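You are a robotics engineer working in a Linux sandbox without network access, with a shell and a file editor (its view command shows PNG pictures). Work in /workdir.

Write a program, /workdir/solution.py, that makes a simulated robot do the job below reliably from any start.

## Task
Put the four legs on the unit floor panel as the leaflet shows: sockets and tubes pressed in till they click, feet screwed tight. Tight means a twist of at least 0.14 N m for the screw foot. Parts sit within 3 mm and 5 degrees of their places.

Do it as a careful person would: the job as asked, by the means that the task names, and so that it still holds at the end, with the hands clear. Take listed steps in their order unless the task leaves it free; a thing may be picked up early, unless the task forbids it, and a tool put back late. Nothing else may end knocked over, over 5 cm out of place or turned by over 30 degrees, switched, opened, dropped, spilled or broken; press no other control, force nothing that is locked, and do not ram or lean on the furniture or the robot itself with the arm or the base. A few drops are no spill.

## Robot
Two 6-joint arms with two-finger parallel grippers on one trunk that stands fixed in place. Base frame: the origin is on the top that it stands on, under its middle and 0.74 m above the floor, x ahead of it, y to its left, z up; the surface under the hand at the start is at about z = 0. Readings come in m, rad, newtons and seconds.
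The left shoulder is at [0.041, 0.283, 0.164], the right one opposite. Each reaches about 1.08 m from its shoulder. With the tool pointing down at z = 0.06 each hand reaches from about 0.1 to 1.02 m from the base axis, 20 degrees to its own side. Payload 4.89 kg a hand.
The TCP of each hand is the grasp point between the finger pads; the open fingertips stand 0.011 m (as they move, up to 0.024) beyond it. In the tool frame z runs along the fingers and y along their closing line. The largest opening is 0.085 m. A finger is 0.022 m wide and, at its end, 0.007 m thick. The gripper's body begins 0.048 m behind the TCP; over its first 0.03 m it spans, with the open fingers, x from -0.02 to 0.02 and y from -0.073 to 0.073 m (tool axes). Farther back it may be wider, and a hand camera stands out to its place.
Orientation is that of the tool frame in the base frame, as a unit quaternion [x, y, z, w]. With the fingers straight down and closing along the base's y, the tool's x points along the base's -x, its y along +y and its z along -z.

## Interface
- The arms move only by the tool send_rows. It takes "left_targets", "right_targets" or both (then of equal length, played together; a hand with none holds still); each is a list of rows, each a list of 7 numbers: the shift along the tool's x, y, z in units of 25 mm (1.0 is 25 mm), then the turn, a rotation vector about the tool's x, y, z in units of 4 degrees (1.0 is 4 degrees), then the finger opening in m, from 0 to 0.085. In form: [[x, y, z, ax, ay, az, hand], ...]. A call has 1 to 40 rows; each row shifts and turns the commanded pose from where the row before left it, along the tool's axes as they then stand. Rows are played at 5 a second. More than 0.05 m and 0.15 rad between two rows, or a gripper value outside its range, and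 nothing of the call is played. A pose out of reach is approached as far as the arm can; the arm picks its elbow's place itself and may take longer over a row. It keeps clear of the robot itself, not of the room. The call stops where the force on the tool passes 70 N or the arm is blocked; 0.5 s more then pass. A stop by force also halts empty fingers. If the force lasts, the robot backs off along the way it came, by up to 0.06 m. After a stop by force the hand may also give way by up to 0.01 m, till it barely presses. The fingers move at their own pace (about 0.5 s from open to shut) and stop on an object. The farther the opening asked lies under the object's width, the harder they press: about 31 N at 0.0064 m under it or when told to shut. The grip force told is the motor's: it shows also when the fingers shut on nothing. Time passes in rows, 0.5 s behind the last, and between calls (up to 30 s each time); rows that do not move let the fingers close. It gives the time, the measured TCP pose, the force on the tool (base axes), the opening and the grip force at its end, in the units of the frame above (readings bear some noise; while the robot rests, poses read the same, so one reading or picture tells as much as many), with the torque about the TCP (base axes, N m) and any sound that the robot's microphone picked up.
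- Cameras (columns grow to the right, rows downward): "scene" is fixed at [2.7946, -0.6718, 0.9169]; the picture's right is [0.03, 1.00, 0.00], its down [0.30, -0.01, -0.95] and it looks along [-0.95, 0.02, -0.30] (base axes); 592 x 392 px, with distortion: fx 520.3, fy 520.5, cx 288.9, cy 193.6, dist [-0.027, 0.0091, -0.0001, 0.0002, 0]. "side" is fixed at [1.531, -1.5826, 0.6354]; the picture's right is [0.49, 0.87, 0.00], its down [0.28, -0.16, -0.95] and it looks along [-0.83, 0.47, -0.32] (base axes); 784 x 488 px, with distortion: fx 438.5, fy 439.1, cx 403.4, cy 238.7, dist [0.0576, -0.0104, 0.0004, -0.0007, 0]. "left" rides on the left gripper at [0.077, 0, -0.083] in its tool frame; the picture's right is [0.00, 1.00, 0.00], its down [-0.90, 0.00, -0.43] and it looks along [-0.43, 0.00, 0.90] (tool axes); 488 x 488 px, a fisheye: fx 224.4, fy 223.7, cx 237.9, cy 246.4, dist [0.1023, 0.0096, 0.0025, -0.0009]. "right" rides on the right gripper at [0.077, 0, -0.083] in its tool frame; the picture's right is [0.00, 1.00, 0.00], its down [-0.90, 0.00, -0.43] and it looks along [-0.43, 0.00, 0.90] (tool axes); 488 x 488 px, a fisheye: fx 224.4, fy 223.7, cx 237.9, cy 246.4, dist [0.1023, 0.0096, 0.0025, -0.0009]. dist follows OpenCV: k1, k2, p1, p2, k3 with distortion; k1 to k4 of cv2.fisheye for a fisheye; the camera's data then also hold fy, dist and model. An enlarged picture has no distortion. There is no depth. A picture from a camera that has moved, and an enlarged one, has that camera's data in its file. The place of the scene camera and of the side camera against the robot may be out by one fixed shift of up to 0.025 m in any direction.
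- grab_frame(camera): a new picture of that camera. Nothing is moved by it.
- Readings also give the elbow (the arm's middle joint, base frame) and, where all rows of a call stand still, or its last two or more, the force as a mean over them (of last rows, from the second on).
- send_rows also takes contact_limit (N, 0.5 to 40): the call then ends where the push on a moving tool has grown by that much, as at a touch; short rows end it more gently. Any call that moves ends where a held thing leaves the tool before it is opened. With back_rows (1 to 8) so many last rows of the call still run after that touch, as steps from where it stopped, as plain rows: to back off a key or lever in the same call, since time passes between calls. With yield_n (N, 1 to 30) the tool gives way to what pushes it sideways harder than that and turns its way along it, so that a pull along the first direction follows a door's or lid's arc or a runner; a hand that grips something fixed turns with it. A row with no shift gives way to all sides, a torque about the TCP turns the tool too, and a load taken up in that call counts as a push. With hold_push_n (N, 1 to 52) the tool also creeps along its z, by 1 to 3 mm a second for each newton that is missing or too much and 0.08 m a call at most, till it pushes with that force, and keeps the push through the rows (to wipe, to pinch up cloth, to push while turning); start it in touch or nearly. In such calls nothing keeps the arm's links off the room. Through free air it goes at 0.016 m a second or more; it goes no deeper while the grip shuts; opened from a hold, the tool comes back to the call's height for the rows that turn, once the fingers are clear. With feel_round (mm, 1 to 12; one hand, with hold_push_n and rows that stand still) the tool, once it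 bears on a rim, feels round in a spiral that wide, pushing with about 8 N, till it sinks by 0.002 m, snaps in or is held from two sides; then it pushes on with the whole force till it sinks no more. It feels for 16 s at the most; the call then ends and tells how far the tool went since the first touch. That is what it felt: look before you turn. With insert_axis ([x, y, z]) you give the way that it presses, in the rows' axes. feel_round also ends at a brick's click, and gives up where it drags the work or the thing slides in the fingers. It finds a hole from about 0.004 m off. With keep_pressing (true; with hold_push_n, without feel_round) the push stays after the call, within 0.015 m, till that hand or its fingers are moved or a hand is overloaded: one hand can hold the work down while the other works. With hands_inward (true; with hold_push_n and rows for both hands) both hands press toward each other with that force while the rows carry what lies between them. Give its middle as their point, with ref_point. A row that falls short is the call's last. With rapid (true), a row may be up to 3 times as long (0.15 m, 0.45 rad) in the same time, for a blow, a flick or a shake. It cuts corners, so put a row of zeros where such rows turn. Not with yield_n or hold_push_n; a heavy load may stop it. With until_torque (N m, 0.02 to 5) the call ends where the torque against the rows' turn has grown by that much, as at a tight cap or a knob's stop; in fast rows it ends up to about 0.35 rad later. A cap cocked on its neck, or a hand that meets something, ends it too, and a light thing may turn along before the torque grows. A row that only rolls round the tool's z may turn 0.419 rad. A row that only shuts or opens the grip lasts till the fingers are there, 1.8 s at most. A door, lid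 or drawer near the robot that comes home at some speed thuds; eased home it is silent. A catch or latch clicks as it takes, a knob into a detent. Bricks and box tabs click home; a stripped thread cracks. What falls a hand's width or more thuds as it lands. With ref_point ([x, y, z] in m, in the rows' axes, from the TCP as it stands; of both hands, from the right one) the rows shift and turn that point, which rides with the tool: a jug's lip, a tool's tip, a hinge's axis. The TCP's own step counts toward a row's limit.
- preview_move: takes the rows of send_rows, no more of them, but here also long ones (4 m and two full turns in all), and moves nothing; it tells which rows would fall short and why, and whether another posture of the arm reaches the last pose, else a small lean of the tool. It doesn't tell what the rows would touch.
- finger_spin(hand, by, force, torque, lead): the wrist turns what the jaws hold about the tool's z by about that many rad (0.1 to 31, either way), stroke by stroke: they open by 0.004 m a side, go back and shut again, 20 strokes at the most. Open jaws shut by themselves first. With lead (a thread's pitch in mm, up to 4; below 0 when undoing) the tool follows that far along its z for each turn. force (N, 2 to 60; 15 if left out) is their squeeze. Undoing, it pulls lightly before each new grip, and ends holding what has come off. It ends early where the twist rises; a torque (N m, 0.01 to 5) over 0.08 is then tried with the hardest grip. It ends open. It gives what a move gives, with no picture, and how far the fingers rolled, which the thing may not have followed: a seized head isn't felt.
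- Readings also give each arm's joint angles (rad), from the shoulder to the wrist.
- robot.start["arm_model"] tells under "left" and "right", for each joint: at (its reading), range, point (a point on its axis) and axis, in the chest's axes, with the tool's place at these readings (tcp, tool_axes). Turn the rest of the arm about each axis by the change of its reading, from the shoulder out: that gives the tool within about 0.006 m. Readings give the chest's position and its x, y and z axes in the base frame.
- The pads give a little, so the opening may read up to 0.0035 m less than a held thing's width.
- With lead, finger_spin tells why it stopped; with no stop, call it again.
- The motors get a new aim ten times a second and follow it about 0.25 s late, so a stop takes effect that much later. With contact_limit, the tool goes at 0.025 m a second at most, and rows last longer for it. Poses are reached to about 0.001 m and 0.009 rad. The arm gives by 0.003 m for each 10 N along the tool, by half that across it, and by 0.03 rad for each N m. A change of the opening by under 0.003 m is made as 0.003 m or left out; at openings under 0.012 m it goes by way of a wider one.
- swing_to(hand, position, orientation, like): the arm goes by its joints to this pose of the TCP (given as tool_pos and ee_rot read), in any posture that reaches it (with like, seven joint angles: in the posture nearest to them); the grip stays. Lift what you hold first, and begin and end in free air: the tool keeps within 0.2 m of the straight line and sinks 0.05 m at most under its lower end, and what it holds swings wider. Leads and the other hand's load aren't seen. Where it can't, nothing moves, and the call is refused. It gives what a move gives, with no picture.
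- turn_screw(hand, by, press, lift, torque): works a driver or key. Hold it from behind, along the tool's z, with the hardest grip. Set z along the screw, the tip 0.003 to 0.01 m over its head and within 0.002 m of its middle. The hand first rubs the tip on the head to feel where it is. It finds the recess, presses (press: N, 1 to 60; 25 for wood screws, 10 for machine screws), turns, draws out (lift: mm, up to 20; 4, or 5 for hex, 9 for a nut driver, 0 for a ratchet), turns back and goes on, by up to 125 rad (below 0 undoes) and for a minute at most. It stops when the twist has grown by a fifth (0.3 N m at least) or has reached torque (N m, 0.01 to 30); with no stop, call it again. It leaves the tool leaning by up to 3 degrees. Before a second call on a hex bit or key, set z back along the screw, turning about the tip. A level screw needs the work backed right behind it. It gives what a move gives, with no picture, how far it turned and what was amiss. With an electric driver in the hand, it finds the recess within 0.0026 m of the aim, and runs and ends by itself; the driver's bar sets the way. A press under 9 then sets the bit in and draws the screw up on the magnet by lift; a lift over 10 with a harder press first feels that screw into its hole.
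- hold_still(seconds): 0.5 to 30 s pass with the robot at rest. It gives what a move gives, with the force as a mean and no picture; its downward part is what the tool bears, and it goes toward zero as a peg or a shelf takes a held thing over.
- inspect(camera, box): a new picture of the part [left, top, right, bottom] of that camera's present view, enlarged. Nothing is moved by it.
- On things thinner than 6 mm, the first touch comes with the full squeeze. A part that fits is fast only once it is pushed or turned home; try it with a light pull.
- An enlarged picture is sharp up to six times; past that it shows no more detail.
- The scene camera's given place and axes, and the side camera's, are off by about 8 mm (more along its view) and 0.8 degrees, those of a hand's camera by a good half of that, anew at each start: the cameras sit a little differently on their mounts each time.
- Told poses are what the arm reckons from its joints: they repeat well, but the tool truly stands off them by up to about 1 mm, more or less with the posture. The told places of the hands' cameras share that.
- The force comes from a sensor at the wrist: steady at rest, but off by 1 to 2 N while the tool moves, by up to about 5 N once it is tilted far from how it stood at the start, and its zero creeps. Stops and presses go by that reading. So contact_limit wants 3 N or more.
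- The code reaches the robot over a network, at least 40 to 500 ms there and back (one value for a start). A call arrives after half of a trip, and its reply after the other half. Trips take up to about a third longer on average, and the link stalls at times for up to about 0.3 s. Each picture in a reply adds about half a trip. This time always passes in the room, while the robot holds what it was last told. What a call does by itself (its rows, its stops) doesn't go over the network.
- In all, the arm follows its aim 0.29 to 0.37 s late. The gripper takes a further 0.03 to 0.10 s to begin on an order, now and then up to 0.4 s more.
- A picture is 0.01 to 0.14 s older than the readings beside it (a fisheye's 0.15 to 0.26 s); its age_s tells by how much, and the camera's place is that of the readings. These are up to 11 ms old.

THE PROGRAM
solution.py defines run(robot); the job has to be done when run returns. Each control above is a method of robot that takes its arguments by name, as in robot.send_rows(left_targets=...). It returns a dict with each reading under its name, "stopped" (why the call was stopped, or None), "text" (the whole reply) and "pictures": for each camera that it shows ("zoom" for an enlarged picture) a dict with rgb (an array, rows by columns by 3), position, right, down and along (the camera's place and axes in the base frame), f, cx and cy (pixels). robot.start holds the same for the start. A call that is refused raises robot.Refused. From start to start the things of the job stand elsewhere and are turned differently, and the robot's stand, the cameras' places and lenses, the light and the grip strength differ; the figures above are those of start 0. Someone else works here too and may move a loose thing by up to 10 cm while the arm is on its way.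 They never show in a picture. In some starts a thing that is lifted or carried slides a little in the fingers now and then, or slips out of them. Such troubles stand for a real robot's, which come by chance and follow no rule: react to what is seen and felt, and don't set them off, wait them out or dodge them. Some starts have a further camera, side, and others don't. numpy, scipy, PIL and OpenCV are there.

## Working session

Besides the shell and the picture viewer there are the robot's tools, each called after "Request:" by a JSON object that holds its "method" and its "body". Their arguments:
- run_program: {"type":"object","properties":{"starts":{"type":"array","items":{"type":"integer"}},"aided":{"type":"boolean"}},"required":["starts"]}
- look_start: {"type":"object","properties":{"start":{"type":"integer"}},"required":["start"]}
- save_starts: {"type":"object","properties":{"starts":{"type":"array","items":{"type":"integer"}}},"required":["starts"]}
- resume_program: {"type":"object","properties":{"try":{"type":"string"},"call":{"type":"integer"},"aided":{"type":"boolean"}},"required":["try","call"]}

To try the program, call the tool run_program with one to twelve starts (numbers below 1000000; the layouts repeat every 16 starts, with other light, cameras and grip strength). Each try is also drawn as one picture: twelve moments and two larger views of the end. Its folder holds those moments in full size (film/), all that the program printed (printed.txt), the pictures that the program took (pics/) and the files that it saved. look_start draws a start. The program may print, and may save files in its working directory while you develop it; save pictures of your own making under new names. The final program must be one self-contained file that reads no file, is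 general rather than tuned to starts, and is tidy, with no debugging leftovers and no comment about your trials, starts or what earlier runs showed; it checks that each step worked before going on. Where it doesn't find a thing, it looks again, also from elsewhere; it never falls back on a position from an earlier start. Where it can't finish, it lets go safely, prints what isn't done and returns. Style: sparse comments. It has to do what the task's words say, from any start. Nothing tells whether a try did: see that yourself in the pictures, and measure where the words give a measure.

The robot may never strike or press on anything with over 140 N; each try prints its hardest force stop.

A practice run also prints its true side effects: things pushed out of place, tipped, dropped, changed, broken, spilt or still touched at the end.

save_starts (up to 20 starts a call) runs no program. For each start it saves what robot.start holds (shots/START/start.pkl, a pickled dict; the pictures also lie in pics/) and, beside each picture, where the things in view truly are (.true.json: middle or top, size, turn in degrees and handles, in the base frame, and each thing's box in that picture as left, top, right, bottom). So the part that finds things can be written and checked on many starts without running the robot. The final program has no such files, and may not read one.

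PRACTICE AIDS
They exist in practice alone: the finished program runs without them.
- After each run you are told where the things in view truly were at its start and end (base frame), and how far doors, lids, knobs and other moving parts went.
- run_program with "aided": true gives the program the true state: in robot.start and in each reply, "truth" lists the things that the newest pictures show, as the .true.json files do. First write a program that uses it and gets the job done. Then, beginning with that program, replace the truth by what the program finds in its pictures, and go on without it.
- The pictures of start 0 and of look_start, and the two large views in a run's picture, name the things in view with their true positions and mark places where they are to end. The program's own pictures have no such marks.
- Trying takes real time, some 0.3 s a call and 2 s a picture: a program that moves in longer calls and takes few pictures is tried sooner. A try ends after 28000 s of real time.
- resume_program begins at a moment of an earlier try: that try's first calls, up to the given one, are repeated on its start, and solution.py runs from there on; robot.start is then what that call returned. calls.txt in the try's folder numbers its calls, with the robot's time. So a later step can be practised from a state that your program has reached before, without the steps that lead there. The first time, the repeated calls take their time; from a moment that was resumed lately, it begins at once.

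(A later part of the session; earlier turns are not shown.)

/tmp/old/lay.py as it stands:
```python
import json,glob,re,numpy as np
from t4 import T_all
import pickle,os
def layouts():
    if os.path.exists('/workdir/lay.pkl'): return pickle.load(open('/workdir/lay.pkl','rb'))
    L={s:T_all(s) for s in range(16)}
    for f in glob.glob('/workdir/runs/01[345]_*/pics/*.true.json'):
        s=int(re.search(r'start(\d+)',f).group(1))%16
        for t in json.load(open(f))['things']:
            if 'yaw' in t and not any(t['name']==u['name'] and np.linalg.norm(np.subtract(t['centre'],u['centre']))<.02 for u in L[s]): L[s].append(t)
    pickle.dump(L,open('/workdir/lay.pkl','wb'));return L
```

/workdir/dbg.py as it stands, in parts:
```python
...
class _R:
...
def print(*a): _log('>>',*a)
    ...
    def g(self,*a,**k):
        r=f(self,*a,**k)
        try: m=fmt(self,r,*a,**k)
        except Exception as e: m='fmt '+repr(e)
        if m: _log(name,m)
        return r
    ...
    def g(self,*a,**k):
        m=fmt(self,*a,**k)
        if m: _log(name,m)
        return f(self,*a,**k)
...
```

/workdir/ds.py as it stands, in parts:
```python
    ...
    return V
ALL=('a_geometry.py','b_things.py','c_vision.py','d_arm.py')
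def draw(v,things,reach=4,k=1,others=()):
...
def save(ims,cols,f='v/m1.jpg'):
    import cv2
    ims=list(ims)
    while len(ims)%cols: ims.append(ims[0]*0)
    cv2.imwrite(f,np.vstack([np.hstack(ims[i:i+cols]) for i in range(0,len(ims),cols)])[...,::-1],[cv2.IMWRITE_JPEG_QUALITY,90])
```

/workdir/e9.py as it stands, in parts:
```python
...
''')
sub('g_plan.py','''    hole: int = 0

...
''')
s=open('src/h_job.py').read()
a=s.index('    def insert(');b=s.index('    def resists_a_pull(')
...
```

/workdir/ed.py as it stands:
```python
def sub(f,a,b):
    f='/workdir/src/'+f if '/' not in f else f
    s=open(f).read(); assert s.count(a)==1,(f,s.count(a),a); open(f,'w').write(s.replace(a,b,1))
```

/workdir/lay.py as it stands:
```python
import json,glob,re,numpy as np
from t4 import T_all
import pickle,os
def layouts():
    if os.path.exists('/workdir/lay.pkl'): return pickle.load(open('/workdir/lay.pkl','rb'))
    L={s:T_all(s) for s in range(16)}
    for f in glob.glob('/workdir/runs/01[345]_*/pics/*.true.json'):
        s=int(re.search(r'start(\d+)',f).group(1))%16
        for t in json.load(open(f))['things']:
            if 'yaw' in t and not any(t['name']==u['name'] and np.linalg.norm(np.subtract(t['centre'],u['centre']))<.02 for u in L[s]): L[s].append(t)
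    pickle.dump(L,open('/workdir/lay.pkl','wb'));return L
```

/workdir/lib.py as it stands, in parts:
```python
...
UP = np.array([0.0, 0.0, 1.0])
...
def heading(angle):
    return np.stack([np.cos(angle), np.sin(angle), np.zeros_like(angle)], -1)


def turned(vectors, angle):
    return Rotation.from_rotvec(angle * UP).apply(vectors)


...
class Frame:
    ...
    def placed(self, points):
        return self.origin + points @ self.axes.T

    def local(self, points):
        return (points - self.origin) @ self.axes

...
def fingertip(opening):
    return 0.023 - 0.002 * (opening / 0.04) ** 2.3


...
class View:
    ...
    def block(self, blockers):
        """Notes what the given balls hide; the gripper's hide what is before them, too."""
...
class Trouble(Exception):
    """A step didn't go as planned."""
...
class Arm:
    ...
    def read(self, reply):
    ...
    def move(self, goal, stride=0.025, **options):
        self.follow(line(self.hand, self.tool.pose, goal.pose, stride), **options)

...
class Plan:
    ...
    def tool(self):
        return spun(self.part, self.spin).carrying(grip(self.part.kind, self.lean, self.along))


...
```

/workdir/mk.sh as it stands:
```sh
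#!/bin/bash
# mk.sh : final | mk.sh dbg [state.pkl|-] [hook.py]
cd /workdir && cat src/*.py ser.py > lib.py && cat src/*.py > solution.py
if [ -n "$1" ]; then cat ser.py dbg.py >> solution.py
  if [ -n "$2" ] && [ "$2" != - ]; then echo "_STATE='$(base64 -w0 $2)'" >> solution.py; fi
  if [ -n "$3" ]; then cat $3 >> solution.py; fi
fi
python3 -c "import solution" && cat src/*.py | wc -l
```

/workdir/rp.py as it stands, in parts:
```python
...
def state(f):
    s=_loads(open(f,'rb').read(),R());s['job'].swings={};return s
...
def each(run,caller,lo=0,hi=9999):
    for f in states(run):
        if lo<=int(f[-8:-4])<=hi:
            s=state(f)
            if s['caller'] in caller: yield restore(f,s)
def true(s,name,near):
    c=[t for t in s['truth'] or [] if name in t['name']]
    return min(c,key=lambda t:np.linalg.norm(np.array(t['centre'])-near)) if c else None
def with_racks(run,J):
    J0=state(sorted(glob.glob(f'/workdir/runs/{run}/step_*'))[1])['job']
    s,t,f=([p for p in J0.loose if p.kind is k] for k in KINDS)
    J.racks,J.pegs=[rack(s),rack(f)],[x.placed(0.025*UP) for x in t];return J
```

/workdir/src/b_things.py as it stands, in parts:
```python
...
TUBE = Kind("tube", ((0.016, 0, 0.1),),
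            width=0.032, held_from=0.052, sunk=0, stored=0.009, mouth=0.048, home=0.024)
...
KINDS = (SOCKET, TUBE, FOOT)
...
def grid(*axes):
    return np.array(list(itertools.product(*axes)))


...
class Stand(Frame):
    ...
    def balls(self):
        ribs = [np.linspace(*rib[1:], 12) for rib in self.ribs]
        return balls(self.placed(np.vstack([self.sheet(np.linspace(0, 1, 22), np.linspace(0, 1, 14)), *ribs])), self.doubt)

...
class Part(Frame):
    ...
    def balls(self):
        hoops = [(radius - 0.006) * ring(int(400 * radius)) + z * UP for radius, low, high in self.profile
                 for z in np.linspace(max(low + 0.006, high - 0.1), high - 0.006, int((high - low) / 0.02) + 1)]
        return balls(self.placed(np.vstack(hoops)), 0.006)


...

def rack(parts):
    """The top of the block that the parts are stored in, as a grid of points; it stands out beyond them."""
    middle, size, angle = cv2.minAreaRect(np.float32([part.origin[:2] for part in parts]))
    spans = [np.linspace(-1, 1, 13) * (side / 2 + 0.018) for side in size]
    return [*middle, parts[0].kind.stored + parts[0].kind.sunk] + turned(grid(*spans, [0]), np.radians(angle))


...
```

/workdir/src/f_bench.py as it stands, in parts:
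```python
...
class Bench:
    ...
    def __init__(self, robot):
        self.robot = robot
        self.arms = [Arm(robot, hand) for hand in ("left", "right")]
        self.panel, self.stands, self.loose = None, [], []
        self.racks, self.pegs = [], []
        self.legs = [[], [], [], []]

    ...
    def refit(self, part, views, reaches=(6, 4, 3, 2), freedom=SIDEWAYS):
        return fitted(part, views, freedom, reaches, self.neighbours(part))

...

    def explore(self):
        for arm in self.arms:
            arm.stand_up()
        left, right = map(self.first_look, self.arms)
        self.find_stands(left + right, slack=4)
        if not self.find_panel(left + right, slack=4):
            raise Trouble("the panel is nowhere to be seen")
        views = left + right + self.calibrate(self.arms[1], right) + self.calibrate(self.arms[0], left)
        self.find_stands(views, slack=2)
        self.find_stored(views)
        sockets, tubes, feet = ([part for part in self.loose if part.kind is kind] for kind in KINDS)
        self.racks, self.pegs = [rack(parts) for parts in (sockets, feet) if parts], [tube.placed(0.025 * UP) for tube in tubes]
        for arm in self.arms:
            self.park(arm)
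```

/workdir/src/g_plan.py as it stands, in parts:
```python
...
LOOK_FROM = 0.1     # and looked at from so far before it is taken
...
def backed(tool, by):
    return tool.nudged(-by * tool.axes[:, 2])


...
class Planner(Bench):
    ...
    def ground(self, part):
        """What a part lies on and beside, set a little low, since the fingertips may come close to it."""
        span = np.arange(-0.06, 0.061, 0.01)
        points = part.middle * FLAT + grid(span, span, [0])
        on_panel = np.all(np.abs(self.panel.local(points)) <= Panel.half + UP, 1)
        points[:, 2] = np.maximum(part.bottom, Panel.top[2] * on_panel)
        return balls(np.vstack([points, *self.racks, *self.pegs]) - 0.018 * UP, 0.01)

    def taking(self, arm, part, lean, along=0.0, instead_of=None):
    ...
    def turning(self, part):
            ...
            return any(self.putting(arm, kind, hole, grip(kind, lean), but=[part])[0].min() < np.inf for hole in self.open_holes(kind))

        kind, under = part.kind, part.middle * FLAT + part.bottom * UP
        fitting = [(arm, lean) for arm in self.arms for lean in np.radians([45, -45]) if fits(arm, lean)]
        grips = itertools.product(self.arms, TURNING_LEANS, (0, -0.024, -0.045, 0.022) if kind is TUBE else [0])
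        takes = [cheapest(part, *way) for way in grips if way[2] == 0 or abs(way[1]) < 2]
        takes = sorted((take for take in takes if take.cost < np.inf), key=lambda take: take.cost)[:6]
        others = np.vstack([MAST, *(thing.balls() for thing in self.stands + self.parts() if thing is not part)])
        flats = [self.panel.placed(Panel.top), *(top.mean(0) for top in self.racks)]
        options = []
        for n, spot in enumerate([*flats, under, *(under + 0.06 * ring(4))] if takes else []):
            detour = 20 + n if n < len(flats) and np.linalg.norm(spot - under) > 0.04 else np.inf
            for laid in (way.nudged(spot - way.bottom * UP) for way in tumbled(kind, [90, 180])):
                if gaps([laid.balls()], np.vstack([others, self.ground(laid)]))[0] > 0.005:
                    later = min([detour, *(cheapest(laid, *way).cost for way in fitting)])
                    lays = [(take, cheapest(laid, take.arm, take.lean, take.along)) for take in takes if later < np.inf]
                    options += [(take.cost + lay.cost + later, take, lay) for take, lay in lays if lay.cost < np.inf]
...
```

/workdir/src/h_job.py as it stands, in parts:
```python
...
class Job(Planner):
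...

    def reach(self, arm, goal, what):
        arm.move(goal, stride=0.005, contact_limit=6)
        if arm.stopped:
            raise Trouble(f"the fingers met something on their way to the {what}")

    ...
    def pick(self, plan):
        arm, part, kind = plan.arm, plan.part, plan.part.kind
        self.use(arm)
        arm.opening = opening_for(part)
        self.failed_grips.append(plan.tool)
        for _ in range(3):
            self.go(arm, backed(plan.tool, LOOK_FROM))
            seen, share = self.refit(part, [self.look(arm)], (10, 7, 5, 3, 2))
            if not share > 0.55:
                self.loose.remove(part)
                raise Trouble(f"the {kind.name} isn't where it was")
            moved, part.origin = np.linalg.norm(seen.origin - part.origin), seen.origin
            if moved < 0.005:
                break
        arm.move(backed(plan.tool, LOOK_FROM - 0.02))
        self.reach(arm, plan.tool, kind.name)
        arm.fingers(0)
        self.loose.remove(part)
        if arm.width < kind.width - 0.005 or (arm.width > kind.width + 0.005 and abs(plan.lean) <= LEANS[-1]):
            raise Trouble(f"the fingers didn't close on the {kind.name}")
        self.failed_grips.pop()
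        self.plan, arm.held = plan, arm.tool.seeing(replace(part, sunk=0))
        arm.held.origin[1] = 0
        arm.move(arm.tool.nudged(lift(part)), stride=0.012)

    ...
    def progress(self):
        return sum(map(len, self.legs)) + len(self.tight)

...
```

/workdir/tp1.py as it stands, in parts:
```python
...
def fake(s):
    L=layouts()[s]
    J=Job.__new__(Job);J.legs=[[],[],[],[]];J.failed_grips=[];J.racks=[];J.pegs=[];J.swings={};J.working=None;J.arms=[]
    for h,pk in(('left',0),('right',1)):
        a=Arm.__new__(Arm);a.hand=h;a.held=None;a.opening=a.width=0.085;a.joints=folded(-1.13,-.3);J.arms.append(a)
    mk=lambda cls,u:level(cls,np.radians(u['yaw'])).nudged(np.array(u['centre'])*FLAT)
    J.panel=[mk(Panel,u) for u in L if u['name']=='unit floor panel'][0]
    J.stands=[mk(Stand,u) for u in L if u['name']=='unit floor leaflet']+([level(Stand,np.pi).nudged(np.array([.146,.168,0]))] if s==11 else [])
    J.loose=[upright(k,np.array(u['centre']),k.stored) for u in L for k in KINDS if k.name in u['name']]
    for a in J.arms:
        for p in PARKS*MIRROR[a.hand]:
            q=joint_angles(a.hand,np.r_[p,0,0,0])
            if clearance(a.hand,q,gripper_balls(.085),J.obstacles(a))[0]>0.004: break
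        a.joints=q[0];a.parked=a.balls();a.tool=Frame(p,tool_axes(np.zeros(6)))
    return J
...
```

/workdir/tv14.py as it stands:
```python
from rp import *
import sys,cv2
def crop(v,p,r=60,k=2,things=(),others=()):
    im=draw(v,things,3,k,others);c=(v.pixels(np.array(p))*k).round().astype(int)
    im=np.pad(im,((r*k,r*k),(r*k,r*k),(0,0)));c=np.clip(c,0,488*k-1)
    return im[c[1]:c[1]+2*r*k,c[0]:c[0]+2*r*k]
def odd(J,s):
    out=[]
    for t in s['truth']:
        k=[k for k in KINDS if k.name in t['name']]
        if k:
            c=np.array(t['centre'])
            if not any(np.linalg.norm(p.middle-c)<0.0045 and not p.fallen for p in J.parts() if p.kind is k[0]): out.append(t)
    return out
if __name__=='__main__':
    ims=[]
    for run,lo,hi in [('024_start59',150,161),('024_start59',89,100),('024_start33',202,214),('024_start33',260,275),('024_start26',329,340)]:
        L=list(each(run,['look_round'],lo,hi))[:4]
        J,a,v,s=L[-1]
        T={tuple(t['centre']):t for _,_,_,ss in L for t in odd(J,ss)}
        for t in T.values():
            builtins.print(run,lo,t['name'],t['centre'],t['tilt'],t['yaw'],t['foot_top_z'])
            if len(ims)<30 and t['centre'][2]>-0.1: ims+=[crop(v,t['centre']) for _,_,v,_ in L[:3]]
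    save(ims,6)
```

View /workdir/v/m1.jpg

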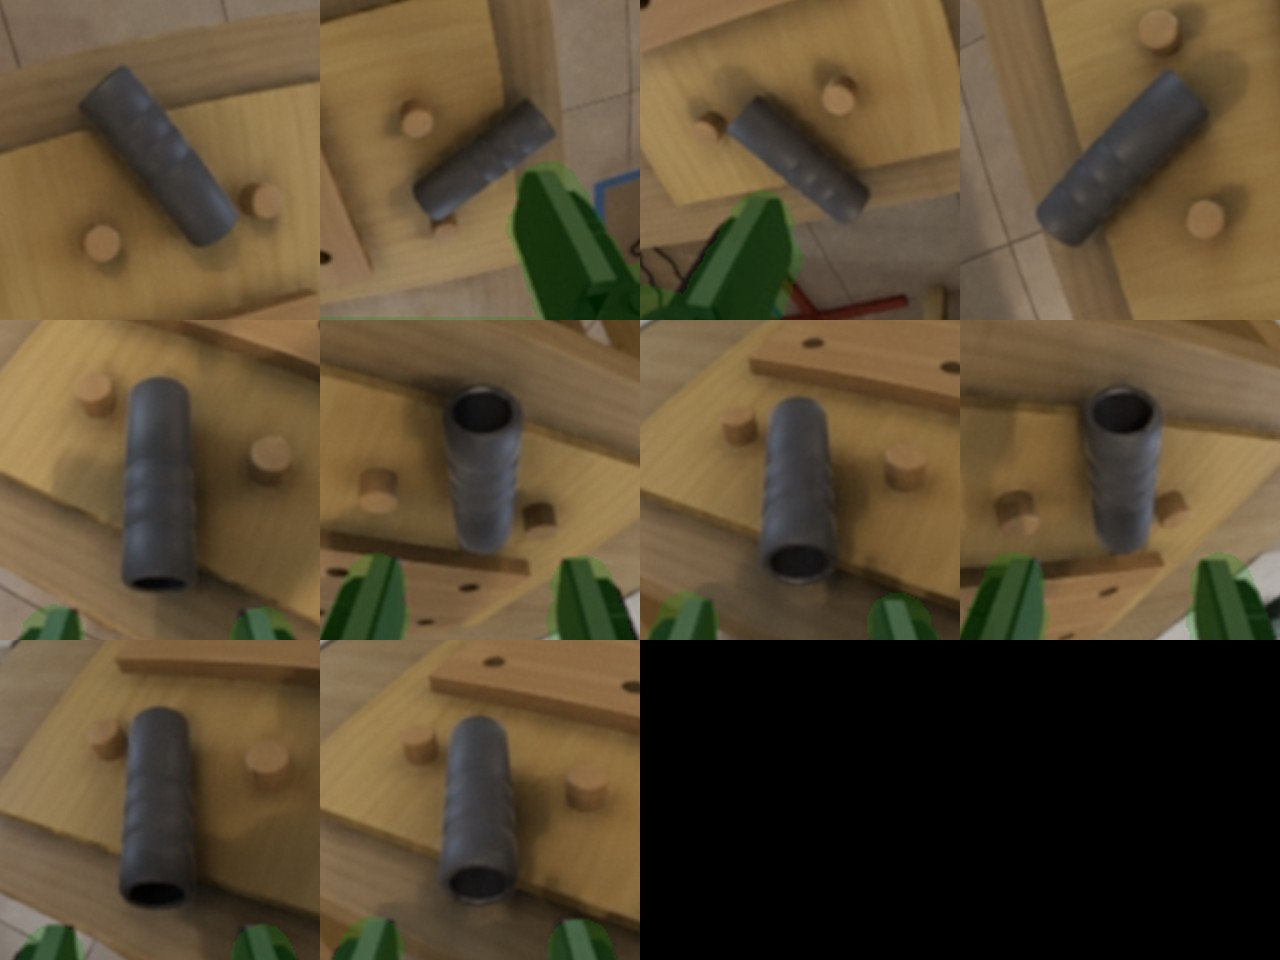

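```bash
cd /workdir && cat v/plans_after.txt; cat > t8.py <<'E'
from rp import *
import sys
for run,ns in [('038_start154',(519,539,558,578,597,617))]+[('038_start153',[int(l[1:].split()[0]) for l in open('runs/038_start153/log.txt') if 'met something on' in l])]:
  for n in ns:
    J=state(f'runs/{run}/step_{n:04d}.pkl')['job'];a=J.working;g=J.failed_grips[-1]
    w=a.width;C=np.array([[x,s*(w/2+y),fingertip(w)] for x in(-.011,.011) for s in(-1,1) for y in(0,.007)])
    p=min(J.loose,key=lambda p:np.linalg.norm(p.middle-g.origin))
    builtins.print(run,n,p.kind.name,p.middle,'left',g.local(a.tool.origin)*1000,'lowest',a.tool.placed(C)[:,2].min().round(4),g.placed(C)[:,2].min().round(4),'z',g.axes[:,2],'roll',np.degrees(np.arcsin(g.axes[2,1])).round(),'bottom',round(p.bottom,4))
E
python3 t8.py; grep -n -E '>>|pick|lay|astray' runs/038_start153/log.txt | cut -c1-200 | tail -50
```

```text
038_start154 519 tube [0.853 0.042 0.024] left [ 1.776 -0.677 -2.429] lowest 0.0112 0.0083 z [-0.156 -0.71  -0.687] roll -5.0 bottom 0.0069
038_start154 539 tube [0.853 0.04  0.024] left [-2.728  0.841 -0.44 ] lowest 0.0114 0.0095 z [-0.079 -0.52  -0.85 ] roll 5.0 bottom 0.0069
038_start154 558 tube [0.854 0.041 0.024] left [ 1.403  0.058 -3.192] lowest 0.0108 0.0083 z [-0.24  -0.885 -0.4  ] roll -5.0 bottom 0.0069
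038_start154 578 tube [0.853 0.039 0.024] left [-3.332  1.024 -7.483] lowest 0.0109 0.0029 z [ 0.131 -0.586 -0.799] roll 20.0 bottom 0.0069
038_start154 597 tube [0.854 0.041 0.024] left [  0.486  -0.717 -16.607] lowest 0.0108 0.0016 z [-0.062 -0.853 -0.518] roll -20.0 bottom 0.0069
038_start154 617 tube [0.854 0.041 0.024] left [ 1.845 -1.716 -1.759] lowest 0.0108 0.0082 z [-0.24  -0.885 -0.4  ] roll -5.0 bottom 0.0069
038_start153 316 tube [0.457 0.307 0.014] left [ -0.008   3.298 -16.675] lowest 0.0096 -0.004 z [ 0.308 -0.317 -0.897] roll -26.0 bottom -0.0025
038_start153 570 tube [0.457 0.307 0.015] left [ -0.465   2.786 -16.331] lowest 0.0096 -0.0038 z [ 0.309 -0.323 -0.895] roll -27.0 bottom -0.0018
038_start153 687 tube [0.457 0.307 0.014] left [ -0.875   2.727 -15.403] lowest 0.0098 -0.0033 z [ 0.284 -0.271 -0.92 ] roll -23.0 bottom -0.0037
70:[361 959s] find_astray 4 [0.55 0.3 ] [0, 1, 0] ('tube', array([0.46 , 0.306, 0.013]), array([0.74, 0.67, 0.04]), 59, 'err [-0.2  0.6 -2.2] tilt 90')
71:[373 992s] find_astray 8 [0.46 0.31] [0, 1, 0] None
72:[386 1032s] find_astray 4 [0.25 0.3 ] [0, 1, 0] None
73:[398 1065s] find_astray 4 [0.55 0.  ] [0, 1, 0] ('tube', array([0.461, 0.305, 0.015]), array([-0.71, -0.7 ,  0.02]), 101, 'err [1.  0.4 0.3] tilt 90')
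74:[411 1100s] find_astray 8 [0.46 0.31] [0, 1, 0] ('tube', array([0.461, 0.305, 0.015]), array([-0.75, -0.66, -0.03]), 84, 'err [0.6 0.5 0. ] tilt 90')
75:[411 1100s] pick tube [0.4606 0.3055 0.015 ] left spin 135 lean 60 hole 2 cost 6.42
76:[415 1124s] >> the tube isn't where it was
79:[429 1155s] find_astray 4 [0.49 0.38] [0, 1, 0] None
80:[442 1190s] find_astray 4 [0.55 0.3 ] [0, 1, 0] ('tube', array([0.459, 0.304, 0.015]), array([0.74, 0.67, 0.04]), 79, 'err [-0.6 -0.6 -0.2] tilt 90')
81:[455 1225s] find_astray 8 [0.46 0.3 ] [0, 1, 0] ('tube', array([0.459, 0.305, 0.014]), array([-0.74, -0.68, -0.  ]), 112, 'err [-0.8 -0.3 -0.9] tilt 90')
82:[455 1225s] pick tube [0.4592 0.3047 0.0141] right spin 120 lean 90 hole 0 cost 2.94
83:[460 1258s] >> the tube isn't where it was
86:[474 1287s] find_astray 4 [0.43 0.32] [0, 1, 0] None
87:[486 1321s] find_astray 4 [0.55 0.3 ] [0, 1, 0] ('tube', array([0.46 , 0.306, 0.012]), array([0.75, 0.66, 0.06]), 44, 'err [-0.4  0.8 -2.6] tilt 90')
88:[498 1355s] find_astray 8 [0.46 0.31] [0, 1, 0] None
89:[511 1396s] find_astray 4 [0.25 0.3 ] [0, 1, 0] None
90:[526 1436s] find_astray 4 [0.55 0.6 ] [0, 1, 0] ('tube', array([0.458, 0.308, 0.016]), array([-0.72, -0.68, -0.08]), 89, 'err [-1.8  2.7  1.5] tilt 90')
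91:[539 1472s] find_astray 8 [0.46 0.31] [0, 1, 0] None
92:[551 1508s] find_astray 4 [0.25 0.6 ] [0, 1, 0] ('tube', array([0.458, 0.308, 0.018]), array([-0.63, -0.77, -0.12]), 112, 'err [-2.3  2.5  3.2] tilt 90')
93:[564 1546s] find_astray 8 [0.46 0.31] [0, 1, 0] ('tube', array([0.459, 0.305, 0.015]), array([-0.74, -0.67, -0.01]), 166, 'err [-0.5 -0.5 -0.2] tilt 90')
94:[564 1546s] pick tube [0.4595 0.3045 0.0148] left spin 75 lean -90 hole 0 cost 5.69
96:[570 1576s] >> the fingers met something on their way to the tube
99:[584 1606s] pick tube [0.4567 0.3074 0.0148] right spin 60 lean -90 hole 0 cost 5.29
100:[589 1630s] >> the tube isn't where it was
103:[603 1660s] find_astray 4 [0.43 0.31] [0, 1, 0] None
104:[615 1694s] find_astray 4 [0.55 0.3 ] [0, 1, 0] None
105:[628 1729s] find_astray 4 [0.25 0.3 ] [0, 1, 0] None
106:[643 1769s] find_astray 4 [0.55 0.6 ] [0, 1, 0] ('tube', array([0.458, 0.305, 0.014]), array([0.72, 0.69, 0.08]), 39, 'err [-2.1  0.3 -1.3] tilt 90')
107:[656 1805s] find_astray 8 [0.46 0.31] [0, 1, 0] None
108:[669 1844s] find_astray 4 [0.55 0.  ] [0, 1, 0] ('tube', array([0.46 , 0.306, 0.014]), array([-0.68, -0.73,  0.05]), 152, 'err [ 0.2  0.6 -0.7] tilt 90')
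109:[681 1877s] find_astray 8 [0.46 0.31] [0, 1, 0] ('tube', array([0.459, 0.305, 0.014]), array([0.75, 0.66, 0.04]), 181, 'err [-0.8  0.1 -1. ] tilt 90')
110:[681 1877s] pick tube [0.4592 0.3051 0.014 ] left spin 15 lean 90 hole 0 cost 3.80
112:[687 1907s] >> the fingers met something on their way to the tube
115:[701 1937s] pick tube [0.4573 0.3073 0.014 ] left spin 15 lean 70 hole 0 cost 4.20
116:[704 1951s] >> the tube isn't where it was
119:[718 1981s] find_astray 4 [0.48 0.39] [0, 1, 0] None
120:[731 2016s] find_astray 4 [0.55 0.3 ] [0, 1, 0] ('tube', array([0.459, 0.305, 0.014]), array([-0.74, -0.68, -0.01]), 98, 'err [-0.9 -0.4 -1.3] tilt 90')
121:[744 2052s] find_astray 8 [0.46 0.3 ] [0, 1, 0] ('tube', array([0.459, 0.305, 0.014]), array([-0.74, -0.67, -0.01]), 150, 'err [-0.9 -0.3 -0.9] tilt 90')
122:[744 2052s] pick tube [0.4591 0.3047 0.0141] right spin 105 lean 90 hole 0 cost 6.86
123:[748 2087s] >> the tube isn't where it was
126:[762 2117s] find_astray 4 [0.42 0.33] [0, 1, 0] None
127:[774 2150s] find_astray 4 [0.55 0.3 ] [0, 1, 0] None
128:[787 2185s] find_astray 4 [0.25 0.3 ] [0, 1, 0] None
129:[802 2224s] find_astray 4 [0.55 0.6 ] [0, 1, 0] ('tube', array([0.459, 0.308, 0.016]), array([-0.72, -0.69, -0.09]), 46, 'err [-1.4  2.8  1.4] tilt 90')
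130:[815 2261s] find_astray 8 [0.46 0.31] [0, 1, 0] None
131:[827 2297s] find_astray 4 [0.25 0.6 ] [0, 1, 0] ('tube', array([0.46 , 0.304, 0.015]), array([-0.73, -0.68, -0.01]), 121, 'err [-0.1 -0.9 -0.2] tilt 90')
132:[840 2334s] find_astray 8 [0.46 0.3 ] [0, 1, 0] ('tube', array([0.459, 0.305, 0.015]), array([-0.74, -0.67, -0.01]), 172, 'err [-0.7 -0.5 -0. ] tilt 90')
133:[840 2334s] pick tube [0.4593 0.3045 0.015 ] left spin 120 lean 90 hole 0 cost 5.80
134:[844 2361s] >> the tube isn't where it was
136:[847 2371s] >> ['legs without their tube: 3', 'legs without their foot: 4', 'feet not tight: 4']
```

```bash
cd /workdir && cat v/plans_after.txt; cat > t8.py <<'E'
from tv14 import *
ims=[]
for J,a,v,s in each('038_start153',['look_round','pick'],398,850):
    if s['caller']=='pick' or len(ims)<4 and s['n']>400:
        t=true(s,'tube',np.array([.459,.305,.015]));ims.append(crop(v,[.459,.305,.015],80,2));builtins.print(s['n'],t['centre'],t['yaw'],t['tilt'],J.panel.local(np.array(t['centre'])))
save(ims[:12],4)
from lay import layouts
for u in layouts()[153%16]: builtins.print(u['name'],u['centre'],u['size'] if 'size' in u else '',u['yaw'])
E
python3 t8.py
```

```text
402 [0.46, 0.305, 0.015] -47.0 90 [-0.156  0.087  0.015]
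405 [0.46, 0.305, 0.015] -47.0 90 [-0.156  0.087  0.015]
408 [0.46, 0.305, 0.015] -47.0 90 [-0.156  0.087  0.015]
411 [0.46, 0.305, 0.015] -47.0 90 [-0.156  0.087  0.015]
415 [0.46, 0.305, 0.015] -47.0 90 [-0.156  0.087  0.015]
460 [0.46, 0.305, 0.015] -47.0 90 [-0.156  0.088  0.015]
568 [0.46, 0.305, 0.015] -47.0 90 [-0.156  0.087  0.015]
589 [0.46, 0.305, 0.015] -47.0 90 [-0.156  0.088  0.015]
685 [0.46, 0.305, 0.015] -47.0 90 [-0.156  0.088  0.015]
704 [0.46, 0.305, 0.015] -47.0 90 [-0.156  0.088  0.015]
748 [0.46, 0.305, 0.015] -47.0 90 [-0.156  0.089  0.015]
844 [0.46, 0.305, 0.015] -47.0 90 [-0.156  0.088  0.015]
unit floor panel [0.521, 0.14, 0.009] [0.264, 0.282, 0.018] 140.0
leg socket [0.743, -0.184, 0.032] [0.058, 0.058, 0.042] 129.0
leg tube [0.89, -0.064, 0.059] [0.032, 0.03, 0.1] 129.0
screw foot [0.289, 0.279, 0.037] [0.054, 0.054, 0.048] 131.0
leg socket [0.679, -0.107, 0.032] [0.058, 0.058, 0.042] 129.0
leg tube [0.432, 0.404, 0.059] [0.032, 0.03, 0.1] 131.0
screw foot [0.223, 0.355, 0.037] [0.054, 0.054, 0.048] 131.0
leg socket [0.814, -0.126, 0.032] [0.058, 0.058, 0.042] 129.0
leg tube [0.826, 0.014, 0.059] [0.032, 0.03, 0.1] 129.0
screw foot [0.358, 0.34, 0.037] [0.054, 0.054, 0.048] 131.0
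leg socket [0.75, -0.049, 0.032] [0.058, 0.058, 0.042] 129.0
leg tube [0.366, 0.48, 0.059] [0.032, 0.03, 0.1] 131.0
screw foot [0.292, 0.415, 0.037] [0.054, 0.054, 0.048] 131.0
unit floor parts board [0.331, 0.383, 0.023] [0.25, 0.3, 0.045] 131.0
unit floor leaflet [0.29, -0.118, 0.133] [0.42, 0.193, 0.265] 152.0
unit floor parts board [0.788, -0.082, 0.013] [0.25, 0.3, 0.025] 129.0
```

View /workdir/v/m1.jpg

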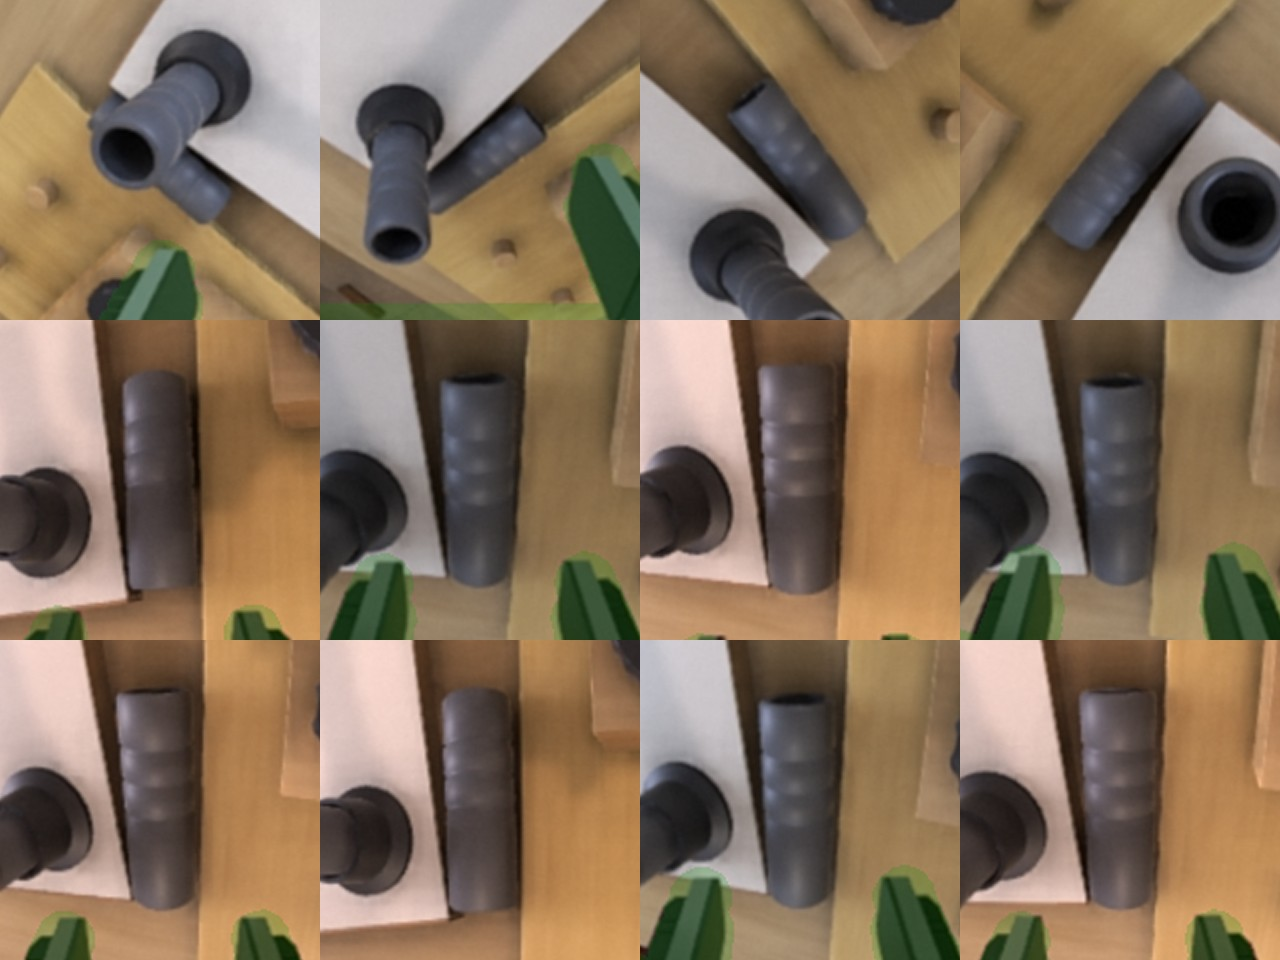

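```bash
cd /workdir && cat v/plans_after.txt; cat > t8.py <<'E'
from rp import *
rng=np.random.default_rng(0);good=[];bad=[]
for run in ['038_start153','038_start154','038_start147','038_start151','037_start145','037_start147','037_start148','037_start149']:
  for J,a,v,s in each(run,['pick']):
    p=min(J.loose,key=lambda p:np.linalg.norm(p.middle-a.tool.placed(0.1*UP)))
    if not p.fallen: continue
    t=true(s,p.kind.name,p.middle)
    seen,share=J.refit(p,[v],(10,7,5,3,2));o=p.origin.copy();w=[]
    for k in range(6):
        p.origin=o+rng.uniform(0.025,0.08)*heading(np.float64(rng.uniform(0,7)));x,sh=J.refit(p,[v],(10,7,5,3,2))
        if np.linalg.norm(x.origin-o)>0.012: w.append(sh)
    p.origin=o
    builtins.print(run,s['n'],p.kind.name,np.round((p.middle-t['centre'])*1000,1),np.round((seen.middle-t['centre'])*1000,1),round(share,2),np.round(w,2))
E
python3 t8.py
```

```text
038_start153 112 socket [ 0.5 -1.3 -0.3] [ 0.5 -1.2 -0.3] 0.92 [0.   0.04 0.09 0.08 0.07 0.09]
038_start153 213 socket [ 1.7  0.1 -0.3] [ 2.1  0.3 -0.3] 0.95 [0.   0.   0.08 0.17 0.11]
038_start153 314 tube [-0.7 -0.4 -0.6] [-2.7  2.3 -0.6] 0.56 [0.01 0.31 0.06 0.01 0.24 0.  ]
038_start153 335 tube [-2.7  2.3 -0.6] [-0.7  2.5 -0.6] 0.52 [0.   0.08 0.   0.06 0.07 0.07]
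038_start153 415 tube [0.6 0.5 0. ] [-2.1  3.1  0. ] 0.53 [0.15 0.05 0.03 0.01 0.06 0.15]
038_start153 460 tube [-0.8 -0.3 -0.9] [-0.7  2.6 -0.9] 0.49 [0.   0.34 0.   0.23 0.31 0.  ]
038_start153 568 tube [-0.5 -0.5 -0.2] [-3.3  2.4 -0.2] 0.56 [0.07 0.01 0.36 0.01 0.   0.1 ]
038_start153 589 tube [-3.3  2.4 -0.2] [-0.8  2.8 -0.2] 0.53 [0.03 0.03 0.12 0.32 0.03]
038_start153 685 tube [-0.8  0.1 -1. ] [-2.7  2.3 -1. ] 0.59 [0.39 0.07 0.   0.05 0.39 0.05]
038_start153 704 tube [-2.7  2.3 -1. ] [-2.4  2.6 -1. ] 0.53 [0.04 0.01 0.38 0.01 0.34]
038_start153 748 tube [-0.9 -0.3 -0.9] [-0.9  2.9 -0.9] 0.54 [0.   0.39 0.01 0.   0.   0.41]
038_start153 844 tube [-0.7 -0.5 -0. ] [-2.7  1.9 -0. ] 0.54 [0.39 0.12 0.09 0.07 0.09 0.  ]
038_start154 162 socket [ 0.1  0.2 -1.3] [-0.2  0.6 -1.3] 0.88 [0.08 0.22 0.06 0.05 0.18 0.07]
038_start154 381 tube [ 0.   0.2 -0.6] [-0.8 -0.5 -0.6] 0.76 [0.07 0.03 0.   0.07 0.02 0.04]
038_start154 468 tube [ 0.4  0.5 -2. ] [ 0.6  0.7 -2. ] 0.91 [0.04 0.   0.   0.04 0.   0.  ]
038_start154 517 tube [0.7 1.1 0.1] [ 0.4 -0.3  0.1] 0.71 [0.01 0.5  0.21 0.04 0.05 0.1 ]
038_start154 537 tube [0.4 0.9 0.1] [-0.1 -2.2  0.1] 0.86 [0.07 0.02 0.08 0.04 0.43]
038_start154 556 tube [0.4 1.  0.1] [ 0.7 -0.8  0.1] 0.75 [0.42 0.   0.06 0.09 0.07 0.08]
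038_start154 576 tube [0.5 0.9 0.1] [ 0.2 -2.6  0.1] 0.78 [0.08 0.   0.02 0.07 0.42 0.36]
038_start154 595 tube [0.6 0.9 0.1] [ 0.6 -1.1  0.1] 0.69 [0.01 0.05 0.01 0.43 0.07 0.04]
038_start154 615 tube [0.5 0.8 0.1] [ 0.7 -1.   0.1] 0.77 [0.06 0.05 0.36 0.   0.04 0.01]
038_start154 635 tube [0.6 0.9 0.1] [ 0.1 -2.1  0.1] 0.86 [0.   0.08 0.   0.07 0.09 0.04]
038_start154 651 foot [-2.4  0.1 -0.2] [-1.5 -0.3 -0.2] 0.83 [0.02 0.14 0.   0.11 0.08 0.12]
038_start154 680 foot [-0.2  2.2 -0. ] [-0.9 -1.2 -0. ] 0.92 [0.   0.45 0.   0.09 0.   0.  ]
038_start154 729 foot [-0.9  0.1 -0.7] [-1.  -0.3 -0.7] 0.86 [0.12 0.09 0.   0.27 0.12 0.15]
038_start147 128 socket [ 0.6 -1.3 -1.1] [ 1.6 -0.9 -1.1] 0.9 [0.12 0.03 0.   0.   0.15 0.06]
038_start147 213 socket [ 0.2 -1.5 -1. ] [ 1.2 -2.4 -1. ] 0.96 [0.04 0.1  0.   0.17 0.03 0.  ]
038_start147 315 tube [-0.2 -1.1 -2.2] [ 0.1 -1.4 -2.2] 0.74 [0.16 0.06 0.09 0.02 0.07 0.2 ]
038_start147 366 tube [ 0.  -1.7 -0. ] [-0.7 -1.8 -0. ] 0.58 [0.05 0.14 0.13 0.09 0.04 0.15]
038_start147 385 tube [ 0.7 -1.7 -0. ] [ 0.6 -2.3 -0. ] 0.63 [0.07 0.08 0.07 0.4  0.06 0.06]
038_start147 440 tube [ 0.6 -1.6 -1.4] [ 1.  -2.6 -1.4] 0.86 [0.06 0.   0.06 0.09 0.14 0.  ]
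038_start147 491 foot [ 0.3 -0.6 -0. ] [ 0.  -0.6 -0. ] 0.83 [0.02 0.   0.12 0.   0.05 0.05]
038_start147 540 foot [ 0.1 -0.9 -0.4] [-0.2 -1.2 -0.4] 0.67 [0.   0.18 0.21 0.   0.18 0.06]
038_start147 588 foot [-0.1 -1.   0.1] [-0.5 -1.3  0.1] 0.84 [0.   0.   0.05 0.08 0.03 0.03]
038_start147 661 foot [ 0.3 -0.7 -0.2] [ 0.1 -0.6 -0.2] 0.84 [0.08 0.11 0.13 0.11 0.03 0.  ]
038_start151 127 socket [-0.3  0.2 -1.4] [-0.2  0.6 -1.4] 0.99 [0.01 0.05 0.11 0.23 0.14 0.13]
038_start151 347 tube [10.  -4.3 -3.3] [ 0.4 -1.4 -3.3] 0.88 [0.12 0.05 0.07 0.32 0.   0.03]
038_start151 350 tube [ 0.4 -1.4 -3.3] [ 0.8 -1.3 -3.3] 0.9 [0.   0.1  0.   0.01 0.04 0.1 ]
038_start151 402 tube [ 0.  -0.9 -0.1] [-0.2 -0.6 -0.1] 0.74 [0.13 0.34 0.26 0.2  0.12 0.02]
038_start151 678 tube [-1.1  0.2 -0.9] [-0.9  0.4 -0.9] 0.58 [0.04 0.27 0.04 0.06 0.04 0.01]
038_start151 696 foot [-1.   0.3 -0.4] [-0.8  0.4 -0.4] 0.78 [0.03 0.   0.   0.   0.   0.  ]
038_start151 745 foot [-0.4  0.8 -0.3] [-0.2  0.8 -0.3] 0.86 [0.14 0.1  0.   0.12 0.15 0.  ]
038_start151 939 foot [-0.5  0.5  0. ] [0.1 0.4 0. ] 0.8 [0.12 0.02 0.19 0.1  0.17 0.21]
037_start145 210 tube [-0.3 -0.9 -2.5] [ 0.3 -1.3 -2.5] 0.9 [0.01 0.   0.04 0.21 0.01 0.01]
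037_start145 261 tube [ 0.6 -1.5 -2.2] [ 0.4 -1.2 -2.2] 0.92 [0.05 0.06 0.04 0.02 0.04 0.23]
037_start145 330 foot [-1.2 -1.1 -0.5] [-1.1 -1.3 -0.5] 0.83 [0.   0.   0.08 0.03 0.   0.  ]
037_start145 379 foot [-0.2 -0.8 -0.7] [-0.3 -1.3 -0.7] 0.74 [0.   0.06 0.17 0.   0.02 0.04]
037_start147 112 socket [ 1.2 -0.7 -0.8] [ 1.7 -0.4 -0.8] 0.99 [0.09 0.02 0.   0.15 0.05 0.03]
037_start147 161 socket [ 1.5 -1.1 -1.1] [ 2.  -0.8 -1.1] 0.93 [0.08 0.14 0.01 0.23 0.   0.  ]
037_start147 211 socket [ 1.  -0.6 -0.5] [ 0.4  0.3 -0.5] 0.85 [0.08 0.05 0.08 0.08 0.08 0.01]
037_start148 180 tube [ 0.7  1.5 -1.8] [ 0.8  1.1 -1.8] 0.99 [0.32 0.   0.09 0.09 0.01 0.03]
037_start148 280 foot [ 0.3  0.9 -0.2] [ 0.6  0.7 -0.2] 0.65 [0.08 0.15 0.19 0.11 0.16 0.08]
037_start148 343 foot [0.5 0.6 0.1] [0.4 0.9 0.1] 0.73 [0.11 0.02 0.19 0.12 0.08 0.19]
037_start148 406 foot [0.8 0.8 0.2] [0.5 1.  0.2] 0.67 [0.   0.   0.12 0.16 0.   0.11]
037_start148 481 foot [0.4 1.  0.1] [1.6 0.9 0.1] 0.7 [0.04 0.17 0.05 0.   0.14 0.1 ]
037_start148 521 foot [ 0.6  1.  -0.4] [ 0.8  0.7 -0.4] 0.66 [0.   0.   0.11 0.03 0.12 0.  ]
037_start148 571 foot [ 0.3  1.5 -0.8] [ 0.7  1.1 -0.8] 0.72 [0.07 0.14 0.07 0.   0.1  0.1 ]
037_start148 623 foot [0.3 0.7 0.1] [0.2 0.4 0.1] 0.72 [0.02 0.12 0.05 0.   0.05]
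037_start149 128 socket [ 0.7 -0.2 -1.2] [ 0.8 -0.4 -1.2] 0.93 [0.   0.   0.   0.   0.01 0.  ]
037_start149 178 socket [ 0.8 -1.  -1.9] [ 1.  -1.3 -1.9] 1.0 [0.   0.   0.   0.   0.   0.01]
037_start149 263 tube [ 0.4  0.1 -2. ] [ 0.6 -0.2 -2. ] 0.86 [0.01 0.17 0.27 0.    nan 0.  ]
```

```bash
cd /workdir && cat > e1.py <<'E'
from ed import sub
sub('b_things.py','''def rack(parts):
    """The top of the block that the parts are stored in, as a grid of points; it stands out beyond them."""
    middle, size, angle = cv2.minAreaRect(np.float32([part.origin[:2] for part in parts]))
    spans = [np.linspace(-1, 1, 13) * (side / 2 + 0.018) for side in size]
    return [*middle, parts[0].kind.stored + parts[0].kind.sunk] + turned(grid(*spans, [0]), np.radians(angle))
''','''def block(parts, margin, height):
    """The top of a block that stands out beyond the parts on it by a margin, as a grid of points."""
    middle, size, angle = cv2.minAreaRect(np.float32([part.origin[:2] for part in parts]))
    spans = [np.linspace(-half, half, int(half / 0.005)) for half in np.array(size) / 2 + margin]
    return [*middle, height] + turned(grid(*spans, [0]), np.radians(angle))
''')
sub('f_bench.py','''        self.racks, self.pegs = [], []
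''','''        self.racks, self.relief = [], []
''')
sub('f_bench.py','''        sockets, tubes, feet = ([part for part in self.loose if part.kind is kind] for kind in KINDS)
        self.racks, self.pegs = [rack(parts) for parts in (sockets, feet) if parts], [tube.placed(0.025 * UP) for tube in tubes]
        for arm in self.arms:
''','''        self.map_boards()
        for arm in self.arms:
''')
sub('f_bench.py','''    def explore(self):
''','''    def map_boards(self):
        """Each parts board bears a rack of sockets or feet and the pegs of two tubes."""
        sockets, tubes, feet = ([part for part in self.loose if part.kind is kind] for kind in KINDS)
        for parts in filter(None, (sockets, feet)):
            rack = block(parts, 0.018, parts[0].kind.stored + parts[0].kind.sunk)
            beside = [tube for tube in tubes if np.linalg.norm(tube.origin - rack.mean(0)) < 0.2]
            self.racks.append(rack.mean(0))
            self.relief += [rack, block(parts + beside, 0.065, TUBE.stored), *(tube.placed(0.025 * UP) for tube in beside)]

    def explore(self):
''')
sub('g_plan.py','''        return balls(np.vstack([points, *self.racks, *self.pegs]) - 0.018 * UP, 0.01)
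''','''        points = np.vstack([points, *self.relief])
        return balls(points[np.linalg.norm(points - part.middle, axis=1) < 0.15] - 0.019 * UP, 0.01)
''')
sub('g_plan.py','''*(top.mean(0) for top in self.racks)]''','''*self.racks]''')
sub('h_job.py','''    def reach(self, arm, goal, what):
        arm.move(goal, stride=0.005, contact_limit=6)
        if arm.stopped:
''','''    def reach(self, arm, goal, what, slack=0.0):
        arm.move(goal, stride=0.005, contact_limit=6)
        if arm.stopped and np.linalg.norm(arm.tool.origin - goal.origin) > slack:
''')
sub('h_job.py','''            if not share > 0.55:
                self.loose.remove(part)
                raise Trouble(f"the {kind.name} isn't where it was")
            moved, part.origin = np.linalg.norm(seen.origin - part.origin), seen.origin
            if moved < 0.005:
                break
        arm.move(backed(plan.tool, LOOK_FROM - 0.02))
        self.reach(arm, plan.tool, kind.name)
''','''            unmoved = np.linalg.norm(seen.origin - part.origin) < 0.005
            if not share > (0.4 if unmoved and part.fallen else 0.55):
                self.loose.remove(part)
                raise Trouble(f"the {kind.name} isn't where it was")
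            if not (unmoved and part.fallen):   # many views have placed a fallen part
                part.origin = seen.origin
            if unmoved:
                break
        arm.move(backed(plan.tool, LOOK_FROM - 0.02))
        self.reach(arm, plan.tool, kind.name, slack=0.011 * part.fallen)
''')
E
python3 e1.py; sed -i 's/J.racks=\[\];J.pegs=\[\];/J.racks=[];J.relief=[];/' tp1.py; cat pp.py; cat tp9.py | head -40; ./mk.sh dbg; python3 tp1.py 0 2 14 6 5
```

```text
from rp import *
from lib import _dumps
import sys
run,n=sys.argv[1],int(sys.argv[2])
s=state(f'runs/{run}/step_{n:04d}.pkl');with_racks(run,s['job']);s['job'].failed_grips=[]
R._is_robot=1
open('v/state.pkl','wb').write(_dumps(s))
from tp8 import *
import sys,collections
rng=np.random.default_rng(int(sys.argv[1]));res=collections.Counter()
for run in sys.argv[2:]:
    run=run.replace('runs/','')
    fs=sorted(glob.glob(f'runs/{run}/step_*'))[1:]
    for f in rng.permutation(fs)[:14]:
        J=with_racks(run,state(f)['job']);J.failed_grips=[]
        if J.in_doubt or any(p.fallen for p in J.loose) or any(map(J.missing,KINDS)) or not J.loose or J.working.held: continue
        kind=KINDS[min(map(len,J.legs))];pl=[p for p in J.plans(kind) if p.arm]
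        if not pl: continue
        p=min(pl,key=lambda p:p.cost);J.loose.remove(p.part)
        for _ in range(50):
            c=(p.part.origin+rng.random()*(J.hole(p.hole)-p.part.origin)+rng.normal(size=3)*0.06)*FLAT
            tilt=90 if kind is TUBE else rng.choice([65,65,180] if kind is FOOT else [30,30,100,180])
            ways=tumbled(kind,[tilt]);way=ways[rng.integers(len(ways))]
            h=0.018*np.all(np.abs(J.panel.local(c))<=Panel.half+UP)
            for r in J.racks:
                d=np.linalg.norm((r-c)[:,:2],axis=1).min()
                h=max(h,r[0,2] if d<0.017 else 0.009*(d<0.06))
            part=way.nudged(c+(h-way.bottom)*UP)
            bulk=np.vstack([MAST,*PEDESTAL.values(),*(t.balls() for t in J.stands+J.parts()),J.ground(part)])
            if gaps([part.balls()],bulk)[0]>0.003 and c[0]<0.93: break
        J.loose.append(part);t=time.time()
        r=chain(J,part);res[kind.name,r]+=1
        if r<0 or r>1: builtins.print(run,f[-8:-4],kind.name,r,part.middle,part.axes[:,2],round(time.time()-t),flush=True)
builtins.print(sorted(res.items()))
1603
0 n=12 (array([-0.18,  0.02,  0.  ]), 'left') r-0 r-0 r-0 r-0 | r-0 r-0 r-0 l-0 | r-0 r-0 r-0 r-0 | 58.1
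2 n=12 (array([-0.09,  0.01,  0.  ]), 'left') r-0 r-0 r-0 r-0 | r-0 r-0 r-0 l-0 | r-0 r-0 r-0 r-0 | 24.5
14 n=12 (array([-0.18,  0.02,  0.  ]), 'left') r-0 r-0 r-0 r-0 | r-0 r-0 r-0 l-0 | r-0 r-0 r-0 r-0 | 53.4
6 n=12 l-45 r-15 l-45 l+15 | l+45 r-0 l+25 l-0 | r-0 r-0 r-0 r-0 | 18.1
5 n=12 l-45 l+15 l+35 l+15 | l+45 l-0 l+15 l-0 | r-0 r-0 r-0 r-0 | 18.6
```

```bash
cd /workdir && python3 - <<'E'
s=open('rp.py').read()
i=s.index("    s,t,f=([p for p in J0.loose")
s=s[:i]+"    J0.racks,J0.relief=[],[];J0.map_boards();J.racks,J.relief=J0.racks,J0.relief;return J\n"
open('rp.py','w').write(s)
E
cat > h9.py <<'E'
# stop after so much progress
def _hook(job):
    p0=job.progress();und=job.undone
    job.__class__.undone=lambda s:[] if s.progress()>=p0+1 else ['more']
Job.screw=lambda s,h:s.tight.add(h)
E
python3 pp.py 038_start153 411 && ./mk.sh dbg v/state.pkl h9.py
```

```text
1603
```

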